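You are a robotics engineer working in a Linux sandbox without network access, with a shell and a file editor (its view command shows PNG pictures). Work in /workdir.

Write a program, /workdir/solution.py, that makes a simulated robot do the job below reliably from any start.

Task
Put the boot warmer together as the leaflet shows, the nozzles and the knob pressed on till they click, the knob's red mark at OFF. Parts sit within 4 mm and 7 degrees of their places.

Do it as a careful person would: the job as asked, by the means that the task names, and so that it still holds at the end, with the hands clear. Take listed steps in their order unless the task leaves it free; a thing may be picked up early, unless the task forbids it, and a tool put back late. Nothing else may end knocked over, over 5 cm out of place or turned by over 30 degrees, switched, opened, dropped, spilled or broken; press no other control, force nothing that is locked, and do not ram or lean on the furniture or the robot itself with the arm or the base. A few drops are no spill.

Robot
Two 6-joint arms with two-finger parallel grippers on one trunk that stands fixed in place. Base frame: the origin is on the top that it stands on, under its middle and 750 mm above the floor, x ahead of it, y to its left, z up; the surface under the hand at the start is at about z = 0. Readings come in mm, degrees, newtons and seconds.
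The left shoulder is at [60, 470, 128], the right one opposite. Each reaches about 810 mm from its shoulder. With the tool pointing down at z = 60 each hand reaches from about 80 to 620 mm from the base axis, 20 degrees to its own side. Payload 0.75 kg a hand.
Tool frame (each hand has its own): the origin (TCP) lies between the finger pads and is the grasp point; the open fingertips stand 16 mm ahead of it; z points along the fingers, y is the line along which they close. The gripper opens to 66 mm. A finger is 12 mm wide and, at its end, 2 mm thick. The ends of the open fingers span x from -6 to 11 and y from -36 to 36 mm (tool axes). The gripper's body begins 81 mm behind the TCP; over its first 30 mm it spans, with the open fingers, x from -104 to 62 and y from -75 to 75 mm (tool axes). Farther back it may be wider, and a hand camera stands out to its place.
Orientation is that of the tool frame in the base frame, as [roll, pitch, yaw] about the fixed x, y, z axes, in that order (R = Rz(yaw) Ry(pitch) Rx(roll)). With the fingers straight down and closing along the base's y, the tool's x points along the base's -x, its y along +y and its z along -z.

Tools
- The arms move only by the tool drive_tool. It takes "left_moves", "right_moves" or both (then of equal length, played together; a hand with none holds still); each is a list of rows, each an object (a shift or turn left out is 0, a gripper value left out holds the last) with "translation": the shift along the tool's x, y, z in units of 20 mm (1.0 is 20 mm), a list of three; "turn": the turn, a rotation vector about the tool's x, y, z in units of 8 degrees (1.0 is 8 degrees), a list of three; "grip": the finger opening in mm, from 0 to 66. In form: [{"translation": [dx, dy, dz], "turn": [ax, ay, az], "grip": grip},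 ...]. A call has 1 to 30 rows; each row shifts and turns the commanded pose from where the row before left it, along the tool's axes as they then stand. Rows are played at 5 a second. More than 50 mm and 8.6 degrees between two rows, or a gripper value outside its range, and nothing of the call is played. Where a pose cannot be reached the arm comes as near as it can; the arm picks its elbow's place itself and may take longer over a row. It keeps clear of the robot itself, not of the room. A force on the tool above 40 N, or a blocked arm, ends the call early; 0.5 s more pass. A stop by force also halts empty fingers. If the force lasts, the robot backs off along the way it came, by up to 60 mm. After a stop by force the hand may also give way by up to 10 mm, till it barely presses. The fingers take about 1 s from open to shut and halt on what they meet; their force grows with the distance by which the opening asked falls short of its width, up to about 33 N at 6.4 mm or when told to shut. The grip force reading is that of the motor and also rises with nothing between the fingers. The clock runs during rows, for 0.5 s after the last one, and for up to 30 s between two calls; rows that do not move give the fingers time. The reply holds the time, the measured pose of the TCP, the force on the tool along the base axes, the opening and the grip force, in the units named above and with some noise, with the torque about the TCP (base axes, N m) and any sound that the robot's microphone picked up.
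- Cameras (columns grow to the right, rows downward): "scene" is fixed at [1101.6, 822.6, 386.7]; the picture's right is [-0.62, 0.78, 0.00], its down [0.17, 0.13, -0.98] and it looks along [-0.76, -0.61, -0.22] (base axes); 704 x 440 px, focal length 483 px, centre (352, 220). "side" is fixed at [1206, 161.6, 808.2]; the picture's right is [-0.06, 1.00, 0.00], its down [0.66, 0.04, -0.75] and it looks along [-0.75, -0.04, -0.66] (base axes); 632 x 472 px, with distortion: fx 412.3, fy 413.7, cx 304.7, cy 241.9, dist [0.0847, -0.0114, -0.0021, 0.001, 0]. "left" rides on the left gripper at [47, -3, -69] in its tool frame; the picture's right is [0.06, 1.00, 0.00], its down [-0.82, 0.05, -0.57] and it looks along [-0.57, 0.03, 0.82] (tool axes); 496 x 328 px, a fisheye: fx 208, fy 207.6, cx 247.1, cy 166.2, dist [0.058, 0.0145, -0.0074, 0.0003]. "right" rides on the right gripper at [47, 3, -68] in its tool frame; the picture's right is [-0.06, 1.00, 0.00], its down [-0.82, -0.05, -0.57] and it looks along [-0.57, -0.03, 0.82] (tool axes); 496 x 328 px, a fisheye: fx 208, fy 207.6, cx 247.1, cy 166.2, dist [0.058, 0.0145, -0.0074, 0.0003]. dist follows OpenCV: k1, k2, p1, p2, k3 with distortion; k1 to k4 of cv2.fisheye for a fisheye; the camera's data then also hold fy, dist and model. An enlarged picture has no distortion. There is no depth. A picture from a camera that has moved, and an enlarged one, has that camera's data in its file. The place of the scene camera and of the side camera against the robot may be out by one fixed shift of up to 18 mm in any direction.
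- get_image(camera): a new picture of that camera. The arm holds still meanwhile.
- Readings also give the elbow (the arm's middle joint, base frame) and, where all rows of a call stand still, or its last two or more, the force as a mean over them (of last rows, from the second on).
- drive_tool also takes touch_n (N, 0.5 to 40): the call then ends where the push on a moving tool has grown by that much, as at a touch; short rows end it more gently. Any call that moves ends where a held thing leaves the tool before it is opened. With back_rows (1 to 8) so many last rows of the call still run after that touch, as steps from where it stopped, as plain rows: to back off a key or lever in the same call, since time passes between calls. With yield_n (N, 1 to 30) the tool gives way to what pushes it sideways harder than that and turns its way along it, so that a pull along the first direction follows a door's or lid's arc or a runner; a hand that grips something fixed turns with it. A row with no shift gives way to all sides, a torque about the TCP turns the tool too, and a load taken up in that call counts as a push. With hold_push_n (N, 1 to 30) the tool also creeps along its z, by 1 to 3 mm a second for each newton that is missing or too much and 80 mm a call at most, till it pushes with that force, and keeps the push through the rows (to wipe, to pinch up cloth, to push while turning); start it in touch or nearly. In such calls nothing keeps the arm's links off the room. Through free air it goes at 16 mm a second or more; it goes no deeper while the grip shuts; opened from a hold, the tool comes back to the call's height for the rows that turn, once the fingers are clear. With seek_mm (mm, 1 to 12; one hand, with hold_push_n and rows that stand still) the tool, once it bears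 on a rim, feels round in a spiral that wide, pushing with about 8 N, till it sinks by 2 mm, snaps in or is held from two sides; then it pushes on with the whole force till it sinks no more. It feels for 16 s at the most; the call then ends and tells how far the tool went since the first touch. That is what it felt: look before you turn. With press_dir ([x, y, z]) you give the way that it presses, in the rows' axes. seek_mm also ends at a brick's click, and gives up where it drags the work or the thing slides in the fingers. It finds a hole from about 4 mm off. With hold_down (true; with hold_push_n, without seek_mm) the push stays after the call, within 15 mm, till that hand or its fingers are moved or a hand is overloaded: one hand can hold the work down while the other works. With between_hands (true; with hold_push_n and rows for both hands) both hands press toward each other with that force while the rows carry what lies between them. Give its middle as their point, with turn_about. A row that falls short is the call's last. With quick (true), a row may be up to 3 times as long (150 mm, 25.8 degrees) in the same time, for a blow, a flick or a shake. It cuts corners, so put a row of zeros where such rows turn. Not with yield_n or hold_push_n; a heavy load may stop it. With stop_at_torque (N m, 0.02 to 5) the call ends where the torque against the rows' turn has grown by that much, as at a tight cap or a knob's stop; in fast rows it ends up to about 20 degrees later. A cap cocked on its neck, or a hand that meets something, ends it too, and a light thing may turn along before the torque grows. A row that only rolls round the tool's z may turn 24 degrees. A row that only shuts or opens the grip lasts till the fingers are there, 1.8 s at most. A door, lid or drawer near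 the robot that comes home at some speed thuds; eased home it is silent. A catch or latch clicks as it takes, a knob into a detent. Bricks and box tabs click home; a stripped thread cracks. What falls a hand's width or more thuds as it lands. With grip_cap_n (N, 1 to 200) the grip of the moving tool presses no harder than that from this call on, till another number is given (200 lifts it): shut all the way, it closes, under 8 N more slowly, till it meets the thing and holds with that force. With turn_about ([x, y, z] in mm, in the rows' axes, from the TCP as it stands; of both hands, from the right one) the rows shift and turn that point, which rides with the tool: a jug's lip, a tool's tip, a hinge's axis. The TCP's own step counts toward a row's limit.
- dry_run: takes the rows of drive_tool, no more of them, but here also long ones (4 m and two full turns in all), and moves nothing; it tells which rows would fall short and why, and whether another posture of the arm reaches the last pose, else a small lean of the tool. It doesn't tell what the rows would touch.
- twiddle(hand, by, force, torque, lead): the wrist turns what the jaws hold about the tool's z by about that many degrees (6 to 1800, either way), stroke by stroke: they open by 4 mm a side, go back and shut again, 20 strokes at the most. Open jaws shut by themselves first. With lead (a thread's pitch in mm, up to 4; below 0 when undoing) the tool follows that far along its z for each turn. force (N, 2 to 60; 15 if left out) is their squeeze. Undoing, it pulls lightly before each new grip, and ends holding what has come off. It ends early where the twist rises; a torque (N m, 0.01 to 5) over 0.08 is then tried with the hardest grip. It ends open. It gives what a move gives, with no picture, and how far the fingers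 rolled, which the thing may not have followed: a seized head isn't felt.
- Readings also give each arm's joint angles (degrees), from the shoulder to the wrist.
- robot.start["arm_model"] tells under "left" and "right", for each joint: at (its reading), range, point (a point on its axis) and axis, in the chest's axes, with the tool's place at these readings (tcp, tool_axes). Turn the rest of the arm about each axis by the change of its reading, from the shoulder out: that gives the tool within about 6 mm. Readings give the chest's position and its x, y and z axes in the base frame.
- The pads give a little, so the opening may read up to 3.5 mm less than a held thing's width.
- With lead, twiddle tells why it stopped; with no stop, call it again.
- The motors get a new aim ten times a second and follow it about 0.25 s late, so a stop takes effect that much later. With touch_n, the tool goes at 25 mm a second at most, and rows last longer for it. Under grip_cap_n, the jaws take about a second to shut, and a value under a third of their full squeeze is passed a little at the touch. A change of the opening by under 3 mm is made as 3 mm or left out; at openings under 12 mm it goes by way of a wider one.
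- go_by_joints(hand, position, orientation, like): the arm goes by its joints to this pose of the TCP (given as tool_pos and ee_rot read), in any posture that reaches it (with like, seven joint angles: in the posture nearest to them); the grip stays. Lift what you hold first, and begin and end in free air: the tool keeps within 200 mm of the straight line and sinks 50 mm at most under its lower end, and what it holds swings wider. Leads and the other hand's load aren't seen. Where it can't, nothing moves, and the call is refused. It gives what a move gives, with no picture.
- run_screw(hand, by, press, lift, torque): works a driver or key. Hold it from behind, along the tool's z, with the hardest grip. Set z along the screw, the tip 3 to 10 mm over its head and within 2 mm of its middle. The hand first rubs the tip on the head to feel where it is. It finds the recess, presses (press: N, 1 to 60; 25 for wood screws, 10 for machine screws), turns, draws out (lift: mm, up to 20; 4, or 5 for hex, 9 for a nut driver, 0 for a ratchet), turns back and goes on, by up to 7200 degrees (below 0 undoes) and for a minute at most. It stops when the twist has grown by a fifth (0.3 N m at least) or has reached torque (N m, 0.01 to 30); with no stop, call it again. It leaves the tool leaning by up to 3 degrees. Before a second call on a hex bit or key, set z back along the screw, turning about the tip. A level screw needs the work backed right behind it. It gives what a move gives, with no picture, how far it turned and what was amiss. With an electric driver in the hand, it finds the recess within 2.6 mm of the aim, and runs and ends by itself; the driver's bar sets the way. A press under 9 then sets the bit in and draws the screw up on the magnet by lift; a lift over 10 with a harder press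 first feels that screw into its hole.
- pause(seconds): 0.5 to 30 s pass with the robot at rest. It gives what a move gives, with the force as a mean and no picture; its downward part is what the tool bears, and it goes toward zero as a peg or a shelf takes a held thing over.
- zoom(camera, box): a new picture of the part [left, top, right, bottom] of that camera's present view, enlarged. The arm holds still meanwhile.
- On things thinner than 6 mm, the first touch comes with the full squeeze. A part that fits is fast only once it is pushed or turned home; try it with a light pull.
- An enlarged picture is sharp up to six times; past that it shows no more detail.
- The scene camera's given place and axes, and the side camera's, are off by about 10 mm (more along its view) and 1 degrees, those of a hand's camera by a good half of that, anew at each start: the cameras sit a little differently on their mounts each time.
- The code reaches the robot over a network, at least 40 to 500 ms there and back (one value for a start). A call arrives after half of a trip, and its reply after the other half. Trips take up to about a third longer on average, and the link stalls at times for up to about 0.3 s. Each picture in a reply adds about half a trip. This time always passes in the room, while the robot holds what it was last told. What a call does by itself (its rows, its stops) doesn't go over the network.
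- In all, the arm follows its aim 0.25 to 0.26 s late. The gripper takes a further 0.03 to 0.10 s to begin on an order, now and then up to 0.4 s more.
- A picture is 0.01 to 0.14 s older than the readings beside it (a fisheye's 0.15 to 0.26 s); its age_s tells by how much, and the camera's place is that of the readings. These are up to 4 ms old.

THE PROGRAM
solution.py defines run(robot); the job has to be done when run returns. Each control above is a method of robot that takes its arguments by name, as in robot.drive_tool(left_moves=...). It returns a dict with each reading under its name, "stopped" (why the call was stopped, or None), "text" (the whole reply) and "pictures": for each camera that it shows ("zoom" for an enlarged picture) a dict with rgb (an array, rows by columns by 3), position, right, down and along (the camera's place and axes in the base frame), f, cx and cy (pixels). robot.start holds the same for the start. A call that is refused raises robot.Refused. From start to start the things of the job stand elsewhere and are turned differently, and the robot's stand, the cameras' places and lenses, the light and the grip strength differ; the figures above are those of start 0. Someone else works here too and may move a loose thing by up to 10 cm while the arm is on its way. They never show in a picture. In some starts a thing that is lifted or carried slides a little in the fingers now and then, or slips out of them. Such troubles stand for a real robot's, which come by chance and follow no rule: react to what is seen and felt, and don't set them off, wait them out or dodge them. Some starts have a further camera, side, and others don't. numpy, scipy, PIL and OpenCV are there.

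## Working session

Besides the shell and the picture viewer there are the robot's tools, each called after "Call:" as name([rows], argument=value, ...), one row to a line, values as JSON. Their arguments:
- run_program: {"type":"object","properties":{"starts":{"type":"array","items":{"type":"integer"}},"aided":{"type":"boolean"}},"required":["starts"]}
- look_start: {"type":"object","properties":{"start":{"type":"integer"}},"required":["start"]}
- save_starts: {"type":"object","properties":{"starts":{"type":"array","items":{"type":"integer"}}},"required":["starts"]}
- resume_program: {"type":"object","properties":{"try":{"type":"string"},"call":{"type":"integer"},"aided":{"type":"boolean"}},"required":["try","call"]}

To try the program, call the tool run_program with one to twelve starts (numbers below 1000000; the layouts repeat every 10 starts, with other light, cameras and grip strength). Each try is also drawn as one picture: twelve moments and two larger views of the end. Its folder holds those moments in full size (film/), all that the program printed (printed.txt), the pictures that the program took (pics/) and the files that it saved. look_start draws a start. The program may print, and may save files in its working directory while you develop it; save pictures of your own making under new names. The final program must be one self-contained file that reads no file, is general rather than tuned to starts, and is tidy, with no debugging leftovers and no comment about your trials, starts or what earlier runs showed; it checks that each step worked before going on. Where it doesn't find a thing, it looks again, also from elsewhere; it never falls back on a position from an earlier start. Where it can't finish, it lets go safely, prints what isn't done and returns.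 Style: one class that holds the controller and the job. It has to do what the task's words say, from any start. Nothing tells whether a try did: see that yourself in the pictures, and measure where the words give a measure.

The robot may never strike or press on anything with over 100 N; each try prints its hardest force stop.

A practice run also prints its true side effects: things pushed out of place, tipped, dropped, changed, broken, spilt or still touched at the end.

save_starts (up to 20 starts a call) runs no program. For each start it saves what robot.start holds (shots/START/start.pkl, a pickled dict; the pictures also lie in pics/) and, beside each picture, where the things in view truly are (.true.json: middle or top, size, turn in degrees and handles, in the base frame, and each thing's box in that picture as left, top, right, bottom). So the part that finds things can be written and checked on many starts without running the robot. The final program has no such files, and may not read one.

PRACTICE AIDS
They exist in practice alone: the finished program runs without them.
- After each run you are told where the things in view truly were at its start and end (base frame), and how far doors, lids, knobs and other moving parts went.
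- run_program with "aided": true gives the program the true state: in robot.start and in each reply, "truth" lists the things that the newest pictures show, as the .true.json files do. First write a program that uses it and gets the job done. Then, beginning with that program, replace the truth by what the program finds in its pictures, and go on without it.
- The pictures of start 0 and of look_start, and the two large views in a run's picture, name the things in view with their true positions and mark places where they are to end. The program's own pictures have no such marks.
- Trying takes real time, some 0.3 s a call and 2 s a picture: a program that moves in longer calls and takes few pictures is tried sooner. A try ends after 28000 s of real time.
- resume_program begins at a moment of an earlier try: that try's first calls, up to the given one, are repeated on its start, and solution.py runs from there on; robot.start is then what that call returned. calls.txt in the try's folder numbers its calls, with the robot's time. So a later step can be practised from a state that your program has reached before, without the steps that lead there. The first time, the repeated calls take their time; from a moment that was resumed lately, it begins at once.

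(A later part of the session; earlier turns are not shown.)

```bash
cd /workdir && cat src/d_vision.py src/e_find.py src/f_plan.py
```

```text
# ---------------------------------------------------------------- pictures

def camera_pose(picture):
    u, _, w = np.linalg.svd(np.array([picture["right"], picture["down"], picture["along"]]).T)
    return pose(u @ w, picture["position"])


def lens_pixel(picture, rays):
    """Where rays, in the camera's axes, fall in a camera's plain picture, with its distortion."""
    k = picture.get("dist", np.zeros(4))
    off = np.linalg.norm(rays[..., :2], axis=-1, keepdims=True)
    if picture.get("model") == "fisheye":
        r = np.arctan2(off, rays[..., 2:])
    else:
        r = np.minimum(off / np.maximum(rays[..., 2:], 1e-6), 1.5)
    return (picture["cx"], picture["cy"]) + \
        picture["f"] * unit(rays[..., :2]) * r * (1 + k[0] * r ** 2 + k[1] * r ** 4)


def make_view(picture, correction, blockers):
    """An enlarged picture with its camera's true pose, and the solids of the robot that may hide things."""
    light = np.sqrt(picture["rgb"].astype(np.float32) + 40) / 6
    grey = cv2.GaussianBlur(light.mean(2), (0, 0), 0.7)
    colour = 1.3 * cv2.GaussianBlur(light[..., ::2] - light[..., 1:2], (0, 0), 1.0)
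    read = camera_pose(picture)
    return Record(rgb=picture["rgb"], layers=np.dstack([grey, colour]), size=np.array(grey.shape[::-1]), maps={},
                  f=picture["f"], centre=np.array([picture["cx"], picture["cy"]]) - 0.5,
                  read=read, pose=correction @ read, blockers=blockers)


def project(view, points):
    local = (points - view.pose[:3, 3]) @ view.pose[:3, :3]
    return view.centre + view.f * local[..., :2] / np.maximum(local[..., 2:], 1e-3)


def inside(view, pixels, border=2):
    return ((pixels > border) & (pixels < view.size - 1 - border)).all(-1)


def seen(view, points, solids=()):
    return inside(view, project(view, points)) & ~hidden(view.blockers + list(solids), points, view.pose[:3, 3])


def packed(image):
    """A map of values from -1 to 1, kept in hundredths and with a border of zeros."""
    return np.pad((100 * image).astype(np.int8), 1)


def sample(image, pixels, layer=0):
    """A packed map's values at the pixels, and zero outside it."""
    height, width = image.shape[-2:]
    x, y = ((pixels[..., k] + 1.5).clip(0, size - 1).astype(np.int32) for k, size in enumerate((width, height)))
    return image.take((layer * height + y) * width + x) * np.float32(0.01)


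def edge_map(view, blur):
    """For twelve directions across an edge, how much each pixel's neighbourhood looks like such an edge."""
    if blur not in view.maps:
        smooth = min(2.0, 0.3 * blur)
        layers = cv2.GaussianBlur(view.layers, (0, 0), smooth) if blur > 2 else view.layers
        gx, gy = (cv2.Sobel(layers, cv2.CV_32F, *order) * max(1, smooth + 0.3) / 8 for order in ((1, 0), (0, 1)))
        xx, xy, yy = (gx * gx).sum(2), (gx * gy).sum(2), (gy * gy).sum(2)
        spread = np.ones((2 * max(1, int(blur / 2)) - 1,) * 2, np.uint8)
        maps = []
        for angle in np.arange(12) * np.pi / 12:
            c, s = float(np.cos(angle)), float(np.sin(angle))
            across = np.maximum(c * c * xx + 2 * c * s * xy + s * s * yy, 0)
            edge = np.maximum(np.sqrt(across) - 1.5 * np.sqrt(np.maximum(xx + yy - across, 0)), 0) ** 2
            edge = cv2.GaussianBlur(cv2.dilate(edge / (edge + 0.03 ** 2), spread), (0, 0), blur / 2)
            maps.append(packed(edge - 0.5 * cv2.blur(edge, (int(blur * 8) | 1,) * 2)))
        view.maps[blur] = np.stack(maps)
    return view.maps[blur]


def tint_map(view, tint):
    """How well each pixel's colour fits a tint, from 0 to 1, after the camera's colour cast is taken out."""
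    if tint not in view.maps:
        rgb = np.log(cv2.GaussianBlur(view.rgb.astype(np.float32), (0, 0), 1.5) + 12)
        some = rgb[::4, ::4].reshape(-1, 3)
        bright = some[some.mean(1) > np.percentile(some.mean(1), 60)]
        rgb -= np.median(bright[bright[:, 0] - bright[:, 2] <= np.median(bright[:, 0] - bright[:, 2])], axis=0)
        red, blue, level = rgb[..., 0] - rgb[..., 1], rgb[..., 2] - rgb[..., 1], rgb.mean(2)
        fit = {"orange": np.minimum((red - 0.25) / 0.2, (-blue - 0.15) / 0.2),
               "green": np.minimum((0.02 - red) / 0.15, (-level - 0.2) / 0.3),
               "dark": np.minimum((-level - 0.55) / 0.4, (0.45 - np.hypot(red, blue)) / 0.2),
               "pale": np.minimum((level + 0.9) / 0.5, (0.36 - np.hypot(red - 0.04, blue)) / 0.14)}[tint]
        view.maps[tint] = packed(fit.clip(0, 1))
    return view.maps[tint]


def direction_bin(normals):
    return np.round(np.arctan2(normals[..., 1], normals[..., 0]) * 12 / np.pi).astype(np.int32) % 12


def visible_edges(view, things, others, spacing):
    """Points on the things' edges that the view should show, their pixels and the directions across them."""
    eye, found = view.pose[:3, 3], []
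    for t in things:
        local = carry(inverse(t.pose), [eye])[0]
        points, tangents = outline(t.model, local, spacing * np.linalg.norm(local) / view.f)
        found.append(np.hstack([carry(t.pose, points), tangents @ t.pose[:3, :3].T]))
    found = np.vstack(found)
    found = found[inside(view, project(view, found[:, :3]))]
    found = found[~hidden(solids_of(things) + list(others), found[:, :3], eye, -0.4)]
    found = found[~hidden(view.blockers, found[:, :3], eye, 1.0)]
    points, pixels = found[:, :3], project(view, found[:, :3])
    along = unit(project(view, points + 0.1 * found[:, 3:]) - pixels)
    return points, pixels, along[:, ::-1] * (-1, 1)


def edge_offsets(view, pixels, normals, reach):
    """The offsets and strengths of the picture's edges on a line across each predicted edge point."""
    steps = np.arange(-reach - 1, reach + 1.01, 0.5)
    line = pixels[:, None] + steps[:, None] * normals[:, None]
    cuts = [(line + side * (normals[:, None, ::-1] * (1, -1))).astype(np.float32) for side in (-1.5, 0, 1.5)]
    values = sum(cv2.remap(view.layers, cut, None, cv2.INTER_LINEAR, borderMode=cv2.BORDER_REPLICATE) for cut in cuts)
    slope = np.linalg.norm(values[:, 2:] - values[:, :-2], axis=2) / 3
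    before, slope, after = slope[:, :-2], slope[:, 1:-1], slope[:, 2:]
    peak = (slope >= before) & (slope > after)
    finer = 0.25 * (before - after) / np.minimum(before - 2 * slope + after, -1e-9)
    return steps[2:-2] + peak * finer, peak * slope ** 2 / (slope ** 2 + 0.03 ** 2)


def moved(things, motion):
    return [thing(t.model, motion @ t.pose) for t in things]


def motion_in(frame, step):
    """The rigid motion(s) that shift and turn by a step given in a frame's own axes."""
    return frame @ twist(step, np.zeros(3)) @ inverse(frame)


def pixel_rates(view, points, pixels, frame, spread):
    """How the points' pixels move, per spread, with each of the six motions of a frame."""
    nudged = project(view, carry(motion_in(frame, np.diag(spread) * 1e-4), points))
    return np.moveaxis(nudged - pixels, 0, -1) / 1e-4


def rough_fit(views, things, frame, spread, others=(), blurs=(10, 5, 2.5)):
    """Searches, within the spread, for the motion that lays the things' edges on those in the views."""
    rng, tests = np.random.default_rng(0), []
    for view in views:
        points, pixels, normals = visible_edges(view, things, others, 12)
        if len(points):
            tests.append((view, points, direction_bin(normals), pixel_rates(view, points, pixels, frame, spread)))
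    if not tests:
        return np.eye(4)
    rates = np.vstack([test[3] for test in tests])
    effect, axes = np.linalg.eigh(np.einsum("nij,nik->jk", rates, rates) / len(rates))
    steps = rng.normal(size=(2500, 6)) * rng.uniform(0.3, 1.3, (2500, 1))
    for blur in blurs:
        for shrink in (1.0, 1.5, 2.0):
            motions = motion_in(frame, steps * spread)
            score = sum(sample(edge_map(view, blur), project(view, carry(motions, points)), bins).sum(1)
                        for view, points, bins, _ in tests) / len(rates) - 0.002 * (steps ** 2).sum(1)
            best = steps[np.argsort(-score)[:20]]
            scatter = np.minimum(0.5, 0.6 * blur / shrink / np.sqrt(effect.clip(1e-9)))
            steps = np.repeat(best, 30, 0) + rng.normal(size=(600, 6)) * scatter @ axes.T
            steps[::30] = best
    return motion_in(frame, best[0] * spread)


def fine_fit(views, things, frame, spread, others=(), start=np.eye(4), widths=(3, 1.5, 0.8)):
    """Refines such a motion. Tells too which share of the edges was found, and how sure the motion is."""
    local = inverse(frame) @ start @ frame
    step = np.r_[local[:3, 3], turn_of(local[:3, :3])] / spread
    fit = Record(motion=start, score=0.0, count=0, sureness=np.eye(6))
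    for width in widths:
        found = []
        for view in views:
            points, pixels, normals = visible_edges(view, moved(things, fit.motion), others, 6)
            if len(points):
                rates = pixel_rates(view, points, pixels, fit.motion @ frame, spread)
                found.append((np.einsum("ni,nij->nj", normals, rates),
                              *edge_offsets(view, pixels, normals, int(3 * width + 2))))
        if not found:
            break
        rates, offsets, strengths = (np.vstack(part) for part in zip(*found))
        change = np.zeros(6)
        for _ in range(8):
            match = strengths * np.exp(-0.5 * ((offsets - (rates @ change)[:, None]) / width) ** 2)
            total = match.sum(1)
            weighted = rates.T * (total / (total + 0.15) / (2 * width) ** 2)
            sureness = weighted @ rates + np.eye(6)
            change = np.linalg.solve(sureness, weighted @ ((match * offsets).sum(1) / (total + 1e-9)) - step)
        step += change
        fit = Record(motion=fit.motion @ motion_in(frame, change * spread), score=total.clip(0, 1).mean(),
                     count=len(total), sureness=sureness)
    return fit


def full_fit(views, things, frame, spread, others=(), blurs=(10, 5, 2.5)):
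    return fine_fit(views, things, frame, spread, others, rough_fit(views, things, frame, spread, others, blurs))


def spread_of(shifts, turns):
    return np.r_[np.ones(3) * shifts, np.ones(3) * turns * DEG]


def level_spread(reach):
    return spread_of((reach, reach, 0.01), (0.01, 0.01, reach / 3))


def sweep(views, model, height, middle, blur, keep=4):
    """The likeliest level poses of a large thing within 450 mm of the middle."""
    reach = np.arange(-450, 451, 12)
    places = corners(reach + middle[0], reach + middle[1], (height,))
    found = []
    for yaw in np.arange(0, 360, 6) * DEG:
        rotation, score = about(2, yaw), np.zeros(len(places))
        for view in views:
            eye = (view.pose[:3, 3] - (middle[0], middle[1], height)) @ rotation
            points, tangents = outline(model, eye, 22)
            shown = ~hidden(model.solids, points, eye, -0.4)
            points, tangents = points[shown] @ rotation.T, tangents[shown] @ rotation.T
            centred = points + (middle[0], middle[1], height)
            along = project(view, centred + 0.1 * tangents) - project(view, centred)
            tint = sample(tint_map(view, model.tint), project(view, places[:, None] + model.spots @ rotation.T))
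            likely = np.flatnonzero(tint.mean(1) > 0.2)
            edges = sample(edge_map(view, blur), project(view, places[likely, None] + points),
                           direction_bin(along[:, ::-1] * (-1, 1)))
            score[likely] += edges.mean(1) + 0.15 * tint[likely].mean(1)
        found.append((score.max(), pose(rotation, places[score.argmax()])))
    peaks = [f for i, f in enumerate(found) if f[0] > 0 and f[0] >= max(found[i - 1][0], found[(i + 1) % 60][0])]
    return [at for _, at in sorted(peaks, key=lambda f: -f[0])[:keep]]


# ---------------------------------------------------------------- finding the parts

def middle_of(part):
    return part.pose[:3, 3] + part.pose[:3, 2] * part.model.length / 2


def lowest(model, rise):
    """How far a part reaches below its middle when its axis rises by this sine."""
    radius, height = model.outer.T
    rise = np.asarray(rise)[..., None]
    return (radius * np.sqrt(1 - rise ** 2) - (height - model.length / 2) * rise).max(-1)


def looks_of(model):
    """Forty edge points, with tangents, about the part's middle, for each ten degrees between axis and eye."""
    middle, looks = model.length / 2 * UP, []
    for angle in np.arange(5, 180, 10) * DEG:
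        eye = middle + 450 * about(1, angle) @ UP
        points, tangents = outline(model, eye, 3)
        shown = np.c_[points - middle, tangents][~hidden(model.solids, points, eye, -0.4)]
        looks.append(shown[np.linspace(0, len(shown) - 1, 40).astype(int)])
    return np.array(looks, np.float32)


def likeness(views, model, middles, axes, blur, screens):
    """How much the views look as if a part had these middles and axes: by colour, and by edges if blur is given."""
    looks, total, count = looks_of(model), np.zeros(len(middles)), np.full(len(middles), 0.7)
    spots = corners((0.6 * model.radius,), (0,), np.array((-0.3, 0, 0.3)) * model.length)
    for view in views:
        shown = np.flatnonzero(seen(view, middles + 8 * UP, screens))
        axis, toward = axes[shown], unit(view.pose[:3, 3] - middles[shown])
        across = unit(np.cross(axis, toward))
        frames = pose(np.stack([np.cross(across, axis), across, axis], -1), middles[shown])
        count[shown] += 1
        total[shown] += 0.3 * sample(tint_map(view, model.tint), project(view, carry(frames, spots))).mean(1)
        if blur:
            look = looks[(np.arccos((axis * toward).sum(1).clip(-1, 0.999)) / DEG / 10.01).astype(int)]
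            pixels = project(view, carry(frames, look[..., :3]))
            along = project(view, carry(frames, look[..., :3] + look[..., 3:])) - pixels
            total[shown] += sample(edge_map(view, blur), pixels, direction_bin(along[..., ::-1] * (-1, 1))).mean(1)
    return total / count


def distinct(places, scores, apart, keep):
    """The indices of the best scores, leaving out those near a better one."""
    order, chosen = np.argsort(-scores), []
    while len(order) and len(chosen) < keep:
        chosen.append(order[0])
        order = order[np.linalg.norm(places[order] - places[order[0]], axis=1) > apart]
    return np.array(chosen, int)


def likely_poses(views, model, places, floor, screens, keep=6):
    """The likeliest poses of a part that stands or lies near one of the places (x, y)."""
    def rate(states, blur):
        rise = np.where(states[:, 3] > 0, np.sin(model.lean * DEG), 1.0)
        axes = np.c_[np.sqrt(1 - rise ** 2)[:, None] * np.c_[np.cos(states[:, 2]), np.sin(states[:, 2])], rise]
        middles = np.c_[states[:, :2], floor(states[:, :2]) + lowest(model, rise)]
        scores = [likeness(views, model, middles[k:k + 20000], axes[k:k + 20000], blur, screens)
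                  for k in range(0, len(states), 20000)]
        return np.concatenate(scores), middles, axes

    rng = np.random.default_rng(0)
    ways = [(0, 0)] + [(yaw, 1) for yaw in np.arange(0, 360, 18) * DEG if model is not KNOB]
    states = np.vstack([np.c_[places, np.tile(way, (len(places), 1))] for way in ways])
    tint = rate(states, None)[0]
    states = states[tint >= 0.45 * tint.max()]
    for blur, kept, step in ((10, 120, 1.0), (5, 40, 0.5), (5, 20, 0.3), (2.5, keep, 0)):
        scores, middles, axes = rate(states, blur)
        best = distinct(np.c_[middles, 40 * axes], scores, 16, kept)
        if step:
            states = np.repeat(states[best], 30, 0)
            states += rng.normal(size=states.shape) * (np.arange(len(states)) % 30 > 0)[:, None] * \
                step * np.array((4, 4, 7 * DEG, 0))
    return [pose(swing(UP, axes[k]), middles[k] - axes[k] * model.length / 2) for k in best]


def refit(views, part, spread, others, rough=()):
    """Moves a part's pose to where the views show it. The spread is given in the part's axes, about its middle."""
    frame = part.pose @ shift(part.model.length / 2 * UP)
    start = rough_fit(views, [part], frame, spread, others, rough) if rough else np.eye(4)
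    fit = fine_fit(views, [part], frame, spread, others, start)
    fit.pose = fit.motion @ part.pose
    return fit


def resting_spread(part, reach):
    """How a part at rest may differ from its record: a standing one hardly leans or changes its height."""
    if part.pose[2, 2] > 0.9:
        return spread_of((reach, reach, 2), (1, 1, 0.01))
    return spread_of(reach, (1.5 * reach, 1.5 * reach, 0.01))


def clashes(part, solids):
    """Whether a part would lie well inside one of the solids."""
    middle = part.model.length / 2 * UP
    return clearance(solids, carry(part.pose, middle + (part.model.skin - middle) * (0.6, 0.6, 0.85)), 5.0).min() < 0


def end_for_end(part):
    middle = shift(part.model.length / 2 * UP)
    return thing(part.model, part.pose @ middle @ pose(about(0, np.pi)) @ inverse(middle), seat=None)


def mark_angle(views, knob, others):
    """The angle of the knob's red mark about its axis, and how plainly the views show it."""
    angles, redness = np.arange(180) * 2 * DEG, np.zeros(180)
    points = carry(knob.pose, rings([(r, KNOB.length) for r in (6, 7.5, 9, 10.5, 12)], 180))
    for view in views:
        shown = seen(view, points + UP, others)
        if shown.mean() > 0.6:
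            pixels = project(view, points).astype(np.float32)
            colour = cv2.remap(view.layers, pixels[None], None, cv2.INTER_LINEAR)[0]
            red = ((colour[:, 1] - np.median(colour[shown, 1])) * shown).reshape(-1, 180).mean(0)
            redness += red / np.linalg.norm(view.pose[:3, 3] - points[0]) * view.f
    weight = (redness - 0.5 * redness.max()).clip(0) * (abs(wrap(angles - angles[redness.argmax()])) < 30 * DEG)
    return np.angle(weight @ np.exp(1j * angles)), redness.max()


# ---------------------------------------------------------------- choosing how to hold a part

AZIMUTHS = pose(about(2, np.arange(36) * 10 * DEG))
STANDOFF, LIFT = 55.0, 40.0


def spread_for(model):
    """The opening with which the hand comes up to a part."""
    return min(OPEN, model.width + 20)


def seat_pose(seat):
    return seat.host.pose @ seat.local


def hold_of(height, back, tilt, roll):
    """The tool's pose in a part's frame, with the fingers aimed at a height on its axis."""
    axes = pointing(0.0, tilt * DEG, roll * DEG)
    return pose(axes, height * UP - back * axes[:, 2])


def firm_holds(model):
    """The holds from one azimuth with which a part can be put on, each with how much it is liked."""
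    return [(hold_of(height, back, tilt, roll), -abs(tilt - model.tilt) / 25 - 0.5 * rank - 0.4 * deep - roll / 70)
            for rank, height in enumerate(model.grips) for deep, back in enumerate(model.backs)
            for tilt in (range(5, 70, 10) if model is KNOB else range(25, 110, 10)) for roll in (0, 180)]


def loose_holds(part):
    """The holds that will do for moving a part elsewhere. Closing fingers turn a lying part into line with them."""
    model, lying = part.model, part.pose[2, 2] < 0.5
    holds = [(height, back, tilt, roll, np.arcsin(abs(np.sin(tilt * DEG) * np.sin(roll * DEG))) / DEG)
             for height in model.pinches for back in (model.backs[0], model.backs[1] + 3)
             for tilt in (range(15, 170, 10) if lying else range(5, 80, 5)) for roll in range(0, 360, 15 if lying else 180)]
    return [(hold_of(height, back, tilt, roll), -(skew / 25) ** 2 - back / 15 - abs(height - model.length / 2) / 60)
            for height, back, tilt, roll, skew in holds if skew < 42]


def stages_of(tools):
    """The poses that the hand passes through at a grasp: in it, on the way out, and lifted."""
    return np.stack([tools, tools @ shift(-STANDOFF / 2 * UP), tools @ shift(-STANDOFF * UP),
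                     shift(LIFT * UP) @ tools], -3)


def reach_ease(shoulder, tools, opening):
    """How easily the joints take the hand into and out of each tool pose: near 0 at best, -inf where they can't."""
    q = posture(shoulder, stages_of(tools))
    free = leeway(q).min(-1)
    low = carry(tools, np.vstack(both_fingers(FINGER[0], opening) + tuple(HAND_BLOCKS)))[..., 2].min(-1)
    fit = (free > 2) & (np.ptp(q, axis=-2).max(-1) < 50 * DEG) & (low > 0.5)
    return np.where(fit, -3 * np.exp(-free.clip(0) / 8) - abs(q[..., 0, 3::2]).sum(-1) / 5, -np.inf)


def ease(shoulder, tools, opening, scene):
    """The same with regard to a scene, whose floor may be all but touched, whose soft solids may be nudged,
    and whose hard ones need room."""
    out, skin = reach_ease(shoulder, tools, opening), hand_skin(opening)
    fit = np.isfinite(out)
    if fit.any():
        stages = stages_of(tools[fit])
        points = carry(stages, skin)
        floor = np.minimum(clearance(scene.floor, points[:, 0], 15.0), points[:, 0, :, 2]).min(-1)
        soft = clearance(scene.soft, points, 20.0).min((-1, -2))
        hard = arm_room(shoulder, posture(shoulder, stages), skin, scene.hard, 30.0, False).min(-1)
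        out[fit] -= np.where((floor > 0.5) & (soft > -9) & (hard > 1.5),
                             1.5 * np.exp(-floor / 2.5) + np.exp(-soft / 6) + 4 * np.exp(-hard / 7), np.inf)
    return out


def best_hold(shoulder, choices, opening, stations, keyed=False):
    """The best of some holds, from any azimuth, that serves at all stations: poses of the part, each with its scene.

    Returns its merit and the hold at the first station. A keyed part is held from the same azimuth at each."""
    def merge(tables):
        return tables[0] + sum(t if keyed else t.max(-1, keepdims=True) for t in tables[1:])

    holds, liking = map(np.array, zip(*choices))
    holds, best = AZIMUTHS @ holds[:, None], (-np.inf, None)
    hopes = merge([reach_ease(shoulder, at @ holds, opening) for at, _ in stations]).max(1) + liking
    for k in np.argsort(-hopes):
        if hopes[k] <= best[0] + 0.6:
            break
        tables = []
        for at, scene in stations:
            if not tables or np.isfinite(tables[-1]).any():
                tables.append(ease(shoulder, at @ holds[k], opening, scene))
        total = merge(tables) + liking[k]
        if total.max() > best[0]:
            best = total.max(), holds[k, total.argmax()]
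    return best
```

```bash
cd /workdir && cat src/m_job.py
```

```text
# ---------------------------------------------------------------- the controller and the job

class Trouble(Exception):
    """A step did not go as planned."""


WORKPLACE = np.array([420.0, 0.0, 30.0])
UNKNOWN_TOP = hull(corners((170, 1200), (-900, 380), (0, 270)))
KEEP_OUT = [hull(corners((-70, 70), (-70, 70), (0, 1000))), hull(corners((170, 1200), (430, 1300), (0, 140)))] + \
    [hull(rings([(115, 0), (115, 30), (70, 110)], 8, (60, y, 0))) for y in (-470, 470)]
PARKED = np.array([0, -22, 85, 0, 85, 0]) * DEG


class BootWarmerJob:
    def __init__(self, robot):
        self.robot, self.reply, self.lenses = robot, robot.start, robot.start["pictures"]
        self.rng = np.random.default_rng(0)
        self.arms = [self.new_arm(side) for side in ("left", "right")]
        self.fixed = {name: np.eye(4) for name in self.lenses if name not in ("left", "right")}
        self.base = self.board = self.leaflet = None
        self.parts, self.sightings = [], []
        self.surveyed = False

    # ------------------------------------------------------------ moving

    def new_arm(self, side):
        arm = Record(side=side, offsets=np.zeros(6), lens=np.eye(4), play=np.ones(6), held=None, grasp=None,
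                     shoulder=np.add(self.reply["chest position"], self.reply["arm_model"][side]["point"][1]))
        self.read(arm)
        arm.aim = arm.read + friction(arm.shoulder, arm.read)[0]
        arm.mount = inverse(tool_pose(arm.shoulder, arm.read)) @ camera_pose(self.lenses[side])
        return arm

    def read(self, arm):
        """Takes the arm's state from the last reply; the tool's position refines the rounded joint readings."""
        joints = np.delete(self.reply[arm.side + "_joint angles"], 2) * JOINT_SIGNS[arm.side] * DEG
        miss = self.reply[arm.side + "_tool_pos"] - tool_pose(arm.shoulder, joints)[:3, 3]
        arm.read = joints + np.linalg.pinv(jacobian(arm.shoulder, joints)[:3]) @ miss
        arm.opening = self.reply[arm.side + "_opening"]
        arm.force = np.array(self.reply[arm.side + "_wrist_force"])

    def joints(self, arm):
        return arm.read + arm.offsets

    def tool(self, arm):
        return tool_pose(arm.shoulder, self.joints(arm))

    def send(self, arm, aims, grip=None):
        """Sends the motors' aims as rows, and returns what the robot told. A stop is trouble."""
        rows, told, last = [], "", arm.aim
        for aim in aims:
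            whole = gap(*tool_pose(arm.shoulder, np.array([last, aim])))
            count = int(max(np.linalg.norm(whole[:3]) / 40, np.linalg.norm(whole[3:]) / (7 * DEG))) + 1
            poses = tool_pose(arm.shoulder, np.linspace(last, aim, count + 1))
            for step in inverse(poses[:-1]) @ poses[1:]:
                rows.append({"translation": (step[:3, 3] / 20).tolist(),
                             "turn": (turn_of(step[:3, :3]) / (8 * DEG)).tolist()})
            last = aim
        if grip is not None:
            rows[0]["grip"] = float(np.clip(grip, 0, OPEN))
        for first in range(0, len(rows), 30):
            self.reply = self.robot.drive_tool(**{arm.side + "_moves": rows[first:first + 30]})
            told += self.reply["text"]
            self.read(arm)
            if self.reply["stopped"]:
                arm.aim = arm.read
                raise Trouble(self.reply["stopped"])
        arm.aim = last
        return told

    def follow(self, arm, path, grip=None, free=True):
        """Drives along true joint angles. Each joint's aim leads by what its friction costs, and at the end
        returns to where the joint does not creep. In free air, the outcome corrects the record of the aim."""
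        start = arm.read
        path = np.vstack([start, path - arm.offsets, path[-1] - arm.offsets])
        sag, slack = np.moveaxis([friction(arm.shoulder, q) for q in path], 1, 0)
        slack, way = slack * arm.play, np.zeros(path.shape)
        for k in range(len(path) - 1):
            step = path[k + 1] - path[k]
            way[k:] = np.where(abs(step) > 1e-6, np.sign(step), way[k])
        told = self.send(arm, np.vstack([path + sag + way * slack, path[-1] + sag[-1]]), grip)
        if free:
            arm.aim = np.where(abs(path[-1] - start) > slack[-1], arm.read + sag[-1], arm.aim)
        return told

    def feel_play(self, arm):
        """Measures the width of each joint's friction band by rocking the arm a little."""
        middle, lags = arm.aim, []
        for way in (-1, 1, -1, 1):
            self.send(arm, np.linspace(arm.aim, middle + way * ROCKING, 5)[1:])
            lags.append(way * np.sign(ROCKING) * (arm.aim - arm.read))
        sag, slack = friction(arm.shoulder, arm.read)
        arm.play = np.clip(np.mean(lags, axis=0) / slack, 0.4, 2.5)
        self.send(arm, [arm.aim - np.sign(ROCKING) * slack * arm.play])
        arm.aim = arm.read + sag

    def glide(self, arm, goal, step=7.0, grip=None, free=True):
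        """Moves the tool to a pose on a straight line."""
        here = self.tool(arm)
        change = gap(here, goal)
        count = int((np.linalg.norm(change[:3]) + 150 * np.linalg.norm(change[3:])) / step) + 1
        path = posture(arm.shoulder, twist(np.outer(np.arange(1, count + 1) / count, change), here[:3, 3]) @ here)
        if leeway(path).min() < min(-6, leeway(self.joints(arm)) - 1):
            raise Trouble("the %s hand cannot reach along that line" % arm.side)
        return self.follow(arm, path, grip, free)

    def settle(self, arm, goal, across=0.6, along=2.0, point=np.zeros(3)):
        """Corrects the tool's pose till a point that rides with it is within these level and upright limits.

        A joint can't make a step much smaller than its friction band, so other joints take such steps over."""
        limits = spread_of((across, across, along), 0.9)
        for _ in range(6):
            here, q = self.tool(arm), self.joints(arm)
            miss = gap(here @ shift(point), goal @ shift(point)) / limits
            if np.linalg.norm(miss) < 1:
                return
            if np.linalg.norm(gap(here, goal)[:3]) > 8:
                self.glide(arm, goal)
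                continue
            rates = jacobian(arm.shoulder, q)
            rates[:3] += np.cross(rates[3:].T, here[:3, :3] @ point).T
            least, used = 0.3 * friction(arm.shoulder, q)[1] * arm.play, np.ones(6, bool)
            while used.any():
                usable = rates * used * least / limits[:, None]
                steps = np.linalg.solve(usable.T @ usable + 0.0005 * np.eye(6), usable.T @ miss)
                if abs(steps[used]).min() >= 1:
                    break
                used[np.where(used, abs(steps), np.inf).argmin()] = False
            else:
                return
            self.follow(arm, (q + steps * least)[None])

    def rise(self, arm):
        """Opens the hand and tips the arm back at the shoulder till it is above anything on the table."""
        path = self.joints(arm) - np.outer(np.arange(1, 16), (0, 2.5 * DEG, 0, 0, 0, 0))
        low = tool_pose(arm.shoulder, path)[:, 2, 3] < 330
        self.follow(arm, path[:low.sum() + 1], OPEN)

    def furniture(self):
        return [t for t in (self.base, self.board, self.leaflet) if t]

    def solids_but(self, *left_out):
        return solids_of(t for t in self.furniture() + self.parts if all(t is not other for other in left_out))

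    def obstacles(self, arm):
        other = self.arms[arm is self.arms[0]]
        return self.solids_but(arm.held) + KEEP_OUT + ([] if self.surveyed else [UNKNOWN_TOP]) + \
            arm_solids(other.shoulder, self.joints(other), other.opening)

    def skin(self, arm):
        if arm.held is None:
            return hand_skin(arm.opening)
        return np.vstack([hand_skin(arm.opening), carry(arm.grasp, arm.held.model.skin)])

    def go(self, arm, goal, grip=None):
        """Takes the arm to a posture by a way that is clear of everything known."""
        skin = self.skin(arm) if grip is None else np.vstack([self.skin(arm), hand_skin(grip)])
        for margin in (30, 16):
            way = find_route(arm.shoulder, self.joints(arm), goal, skin, self.obstacles(arm), margin)
            if way is not None:
                return self.follow(arm, np.vstack([between(a, b, 24, True) for a, b in zip(way, way[1:])]), grip)
        raise Trouble("no clear way for the %s arm" % arm.side)

    def park(self, arm):
        if travel(self.joints(arm), PARKED) > 80:
            self.go(arm, PARKED)

    def call_up(self, arm):
        """Makes way for an arm by parking the other one."""
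        self.park(self.arms[arm is self.arms[0]])

    # ------------------------------------------------------------ looking

    def look(self, camera, point, radius):
        """An enlarged view of the ball of this radius around the point, or None if the camera can't show it."""
        lens, own = self.lenses[camera], next((arm for arm in self.arms if arm.side == camera), None)
        if own:
            read = tool_pose(own.shoulder, own.read)
            correction = self.tool(own) @ own.lens @ inverse(read)
            eye = correction @ read @ own.mount
        else:
            correction = self.fixed[camera]
            eye = correction @ camera_pose(lens)
        ray = carry(inverse(eye), [point])[0]
        size = np.array(lens["rgb"].shape[1::-1])
        middle, half = lens_pixel(lens, ray), max(8.0, lens["f"] * np.arctan2(radius, np.linalg.norm(ray)))
        low, high = np.maximum(middle - half, 0).astype(int), np.minimum(middle + half, size).astype(int)
        if ray[2] <= 0 or (high - low).min() < min(half, size[1]) / 2:
            return None
        picture = self.robot.zoom(camera=camera, box=[*low.tolist(), *high.tolist()])["pictures"]["zoom"]
        blockers = [s for arm in self.arms for s in
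                    (arm_solids(arm.shoulder, self.joints(arm), arm.opening)[-2 if arm is own else 0:])]
        view = make_view(picture, correction, blockers)
        view.camera, view.arm = camera, own
        if own:
            view.joints, view.mount = own.read, inverse(read) @ view.read
        return view

    def viewpoint(self, arm, point, distance, earlier=()):
        """A posture from which the hand's camera sees the point, as unlike the earlier views as may be."""
        count = 1500
        heading, tilt, roll, stretch = self.rng.uniform((-np.pi, 0, -np.pi, 1), (np.pi, 48 * DEG, np.pi, 1.7),
                                                        (count, 4)).T
        sight = pointing(heading, tilt, roll)
        axes = sight @ about(1, SIGHT)
        eyes = point - sight[..., 2] * (distance * stretch)[:, None]
        q = posture(arm.shoulder, pose(axes, eyes - axes @ LENS))
        merit = -60 * stretch - 0.3 * tilt / DEG - 0.015 * travel(q, self.joints(arm))
        if earlier:
            directions = unit(point - np.array([view.pose[:3, 3] for view in earlier]))
            merit += np.minimum(np.arccos((sight[..., 2] @ directions.T).max(1).clip(-1, 1)) / DEG, 35)
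        own = [view.joints for view in earlier if view.arm is arm]
        if own:
            merit += 0.3 * np.minimum(abs(q[:, None] - own)[..., 3:], 50 * DEG).sum(2).min(1) / DEG
        solids = self.obstacles(arm)
        screens = solids_of(t for t in self.furniture() if clearance(solids_of([t]), np.array([point]))[0] > 0)
        for k in [k for k in np.argsort(-merit) if leeway(q[k]) > 6][:200]:
            if arm_room(arm.shoulder, q[k], self.skin(arm), solids) > 32 and \
                    not hidden(screens, np.array([point]), eyes[k])[0]:
                return q[k]
        return None

    def look_from_elsewhere(self, arm, point, distance, earlier=()):
        """Moves the hand's camera to a new viewpoint and returns its wide view, or None if there is none."""
        q = self.viewpoint(arm, point, distance, earlier)
        if q is None:
            return None
        self.call_up(arm)
        self.go(arm, q)
        tool = self.tool(arm)
        return self.look(arm.side, carry(tool, [LENS + about(1, -SIGHT) @ (0, 0, 100)])[0], 55)

    # ------------------------------------------------------------ calibration

    def register(self, views, things, frame, spread, blurs=(10, 5, 2.5), needed=0.5):
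        """Corrects the pose of one camera's views by the known things in them, or returns None if they don't fit."""
        fit = full_fit(views, things, frame, spread, self.solids_but(*things), blurs)
        for view in views:
            view.maps.clear()
        if fit.score < needed or fit.count < 50:
            return None
        for view in views:
            view.pose = inverse(fit.motion) @ view.pose
        return fit

    def sight_base(self, view, shifts, turns):
        """Keeps a hand's view of the base for the calibration, if it shows the base well."""
        spread = spread_of(shifts, turns)
        fit = self.register([view], [self.base, self.board], view.pose, spread)
        if fit:
            view.anchor = inverse(self.base.pose) @ view.pose
            view.doubt = spread[:, None] * inverse(fit.sureness) * spread
            self.sightings.append(view)

    def sight_fingers(self, arm, views):
        """Finds the camera's place on the hand from views of the open fingers."""
        views = [Record(**{**vars(view), "blockers": [], "pose": arm.lens @ view.mount}) for view in views]
        view, spread = views[0], spread_of(7, 0.6)
        fit = full_fit(views, [thing(fingers_model(OPEN))], view.pose, spread, blurs=(16, 8, 4, 2.5))
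        view.pose = inverse(fit.motion) @ view.pose
        view.doubt, view.anchor = spread[:, None] * inverse(fit.sureness) * spread, None
        for used in views:
            used.maps.clear()
        if fit.score > 0.4:
            self.sightings = [s for s in self.sightings if s.arm is not arm or s.anchor is not None] + [view]
            arm.lens = view.pose @ inverse(view.mount)

    def calibrate(self):
        """Fits both arms' joint offsets, their cameras' mounts and the base's pose to all sightings."""
        spread = np.r_[np.tile(np.r_[np.array([1.2, 0.6, 0.6, 2, 2, 3]) * DEG, spread_of(8, 0.6)], 2), 50, 50, 0.2]
        floors = [np.diag(spread_of(0.3, 0.1) ** 2), np.diag(spread_of(0.7, 0.15) ** 2)]
        weights = [np.linalg.cholesky(inverse(view.doubt + floors[view.anchor is not None])).T
                   for view in self.sightings]
        base = self.base.pose

        def apply(x):
            x = x * spread
            for arm, own in zip(self.arms, x[:24].reshape(2, 12)):
                arm.offsets, arm.lens = own[:6], twist(own[6:], LENS)
            return base @ pose(about(2, x[26]), (x[24], x[25], 0))

        def misfit(x):
            where, out = apply(x), [x]
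            for view, weight in zip(self.sightings, weights):
                expected, found = view.arm.lens @ view.mount, view.pose
                if view.anchor is not None:
                    expected, found = self.expected_pose(view), where @ view.anchor
                out.append(weight @ gap(np.eye(4), inverse(found) @ expected))
            return np.concatenate(out)

        change = apply(least_squares(misfit, np.zeros(27), loss="soft_l1", f_scale=2.0).x) @ inverse(base)
        for t in self.furniture() + self.parts:
            t.pose = change @ t.pose
        self.fixed = {name: change @ correction for name, correction in self.fixed.items()}
        for view in self.sightings:
            if view.anchor is not None:
                view.pose = self.base.pose @ view.anchor

    def expected_pose(self, view):
        """Where the calibration says that a hand's camera was for a view."""
        return tool_pose(view.arm.shoulder, view.joints + view.arm.offsets) @ view.arm.lens @ view.mount

    def find_base(self, arm):
        """Looks down on the workplace, from one viewpoint after another, till the base is recognised."""
        views = []
        for attempt in range(6):
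            point = WORKPLACE + min(attempt, 2) * self.rng.uniform(-80, 80, 3) * (1, 1, 0)
            view = self.look_from_elsewhere(arm, point, 400, views)
            if view is None:
                continue
            views.append(view)
            found = []
            for at in sweep([view], BASE, BOARD_TOP, WORKPLACE, 6):
                fit = full_fit([view], [thing(BASE, at)], at, spread_of(10, (3, 3, 4)))
                found.append((fit.score * min(1, fit.count / 120), fit.motion @ at))
            score, at = max(found, key=lambda f: f[0], default=(0, None))
            if score > 0.55:
                level = pose(about(2, np.arctan2(at[1, 0], at[0, 0])), (at[0, 3], at[1, 3], BOARD_TOP))
                view.pose = level @ inverse(at) @ view.pose
                self.base, self.board = thing(BASE, level), thing(BOARD, level @ BOARD_FROM_BASE)
                self.sight_base(view, 5, 1)
                return view
        raise Trouble("the warmer's base was not found")

    def get_bearings(self):
        """Finds the base, calibrates arms and cameras on it, and returns the views of the whole workplace."""
        for arm in self.arms:
            self.rise(arm)
        views = []
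        for arm in self.arms:
            self.call_up(arm)
            fingers = [self.look(arm.side, self.tool(arm)[:3, 3], 50)]
            self.sight_fingers(arm, fingers)
            if self.base is None:
                views.append(self.find_base(arm))
            ends = sorted(carry(self.base.pose, [(-270, 10, 20), (230, 10, 20)]),
                          key=lambda end: np.linalg.norm(end - arm.shoulder))
            middle = carry(self.base.pose, [(0, 20, 50)])[0]
            for k, point in enumerate([middle, ends[0], ends[0], middle, ends[0], middle]):
                view = self.look_from_elsewhere(arm, point, 380, views)
                if view is not None:
                    views.append(view)
                    self.sight_base(view, *((10, 3) if k < 2 else (5, 1)))
                    if k in (1, 4):
                        fingers.append(self.look(arm.side, self.tool(arm)[:3, 3], 50))
                        self.sight_fingers(arm, fingers)
                    self.calibrate()
                    if k == 0:
                        self.feel_play(arm)
        self.park(self.arms[1])
        self.board.pose = fine_fit(views, [self.board], self.board.pose, level_spread(4),
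                                   solids_of([self.base])).motion @ self.board.pose
        return views
```

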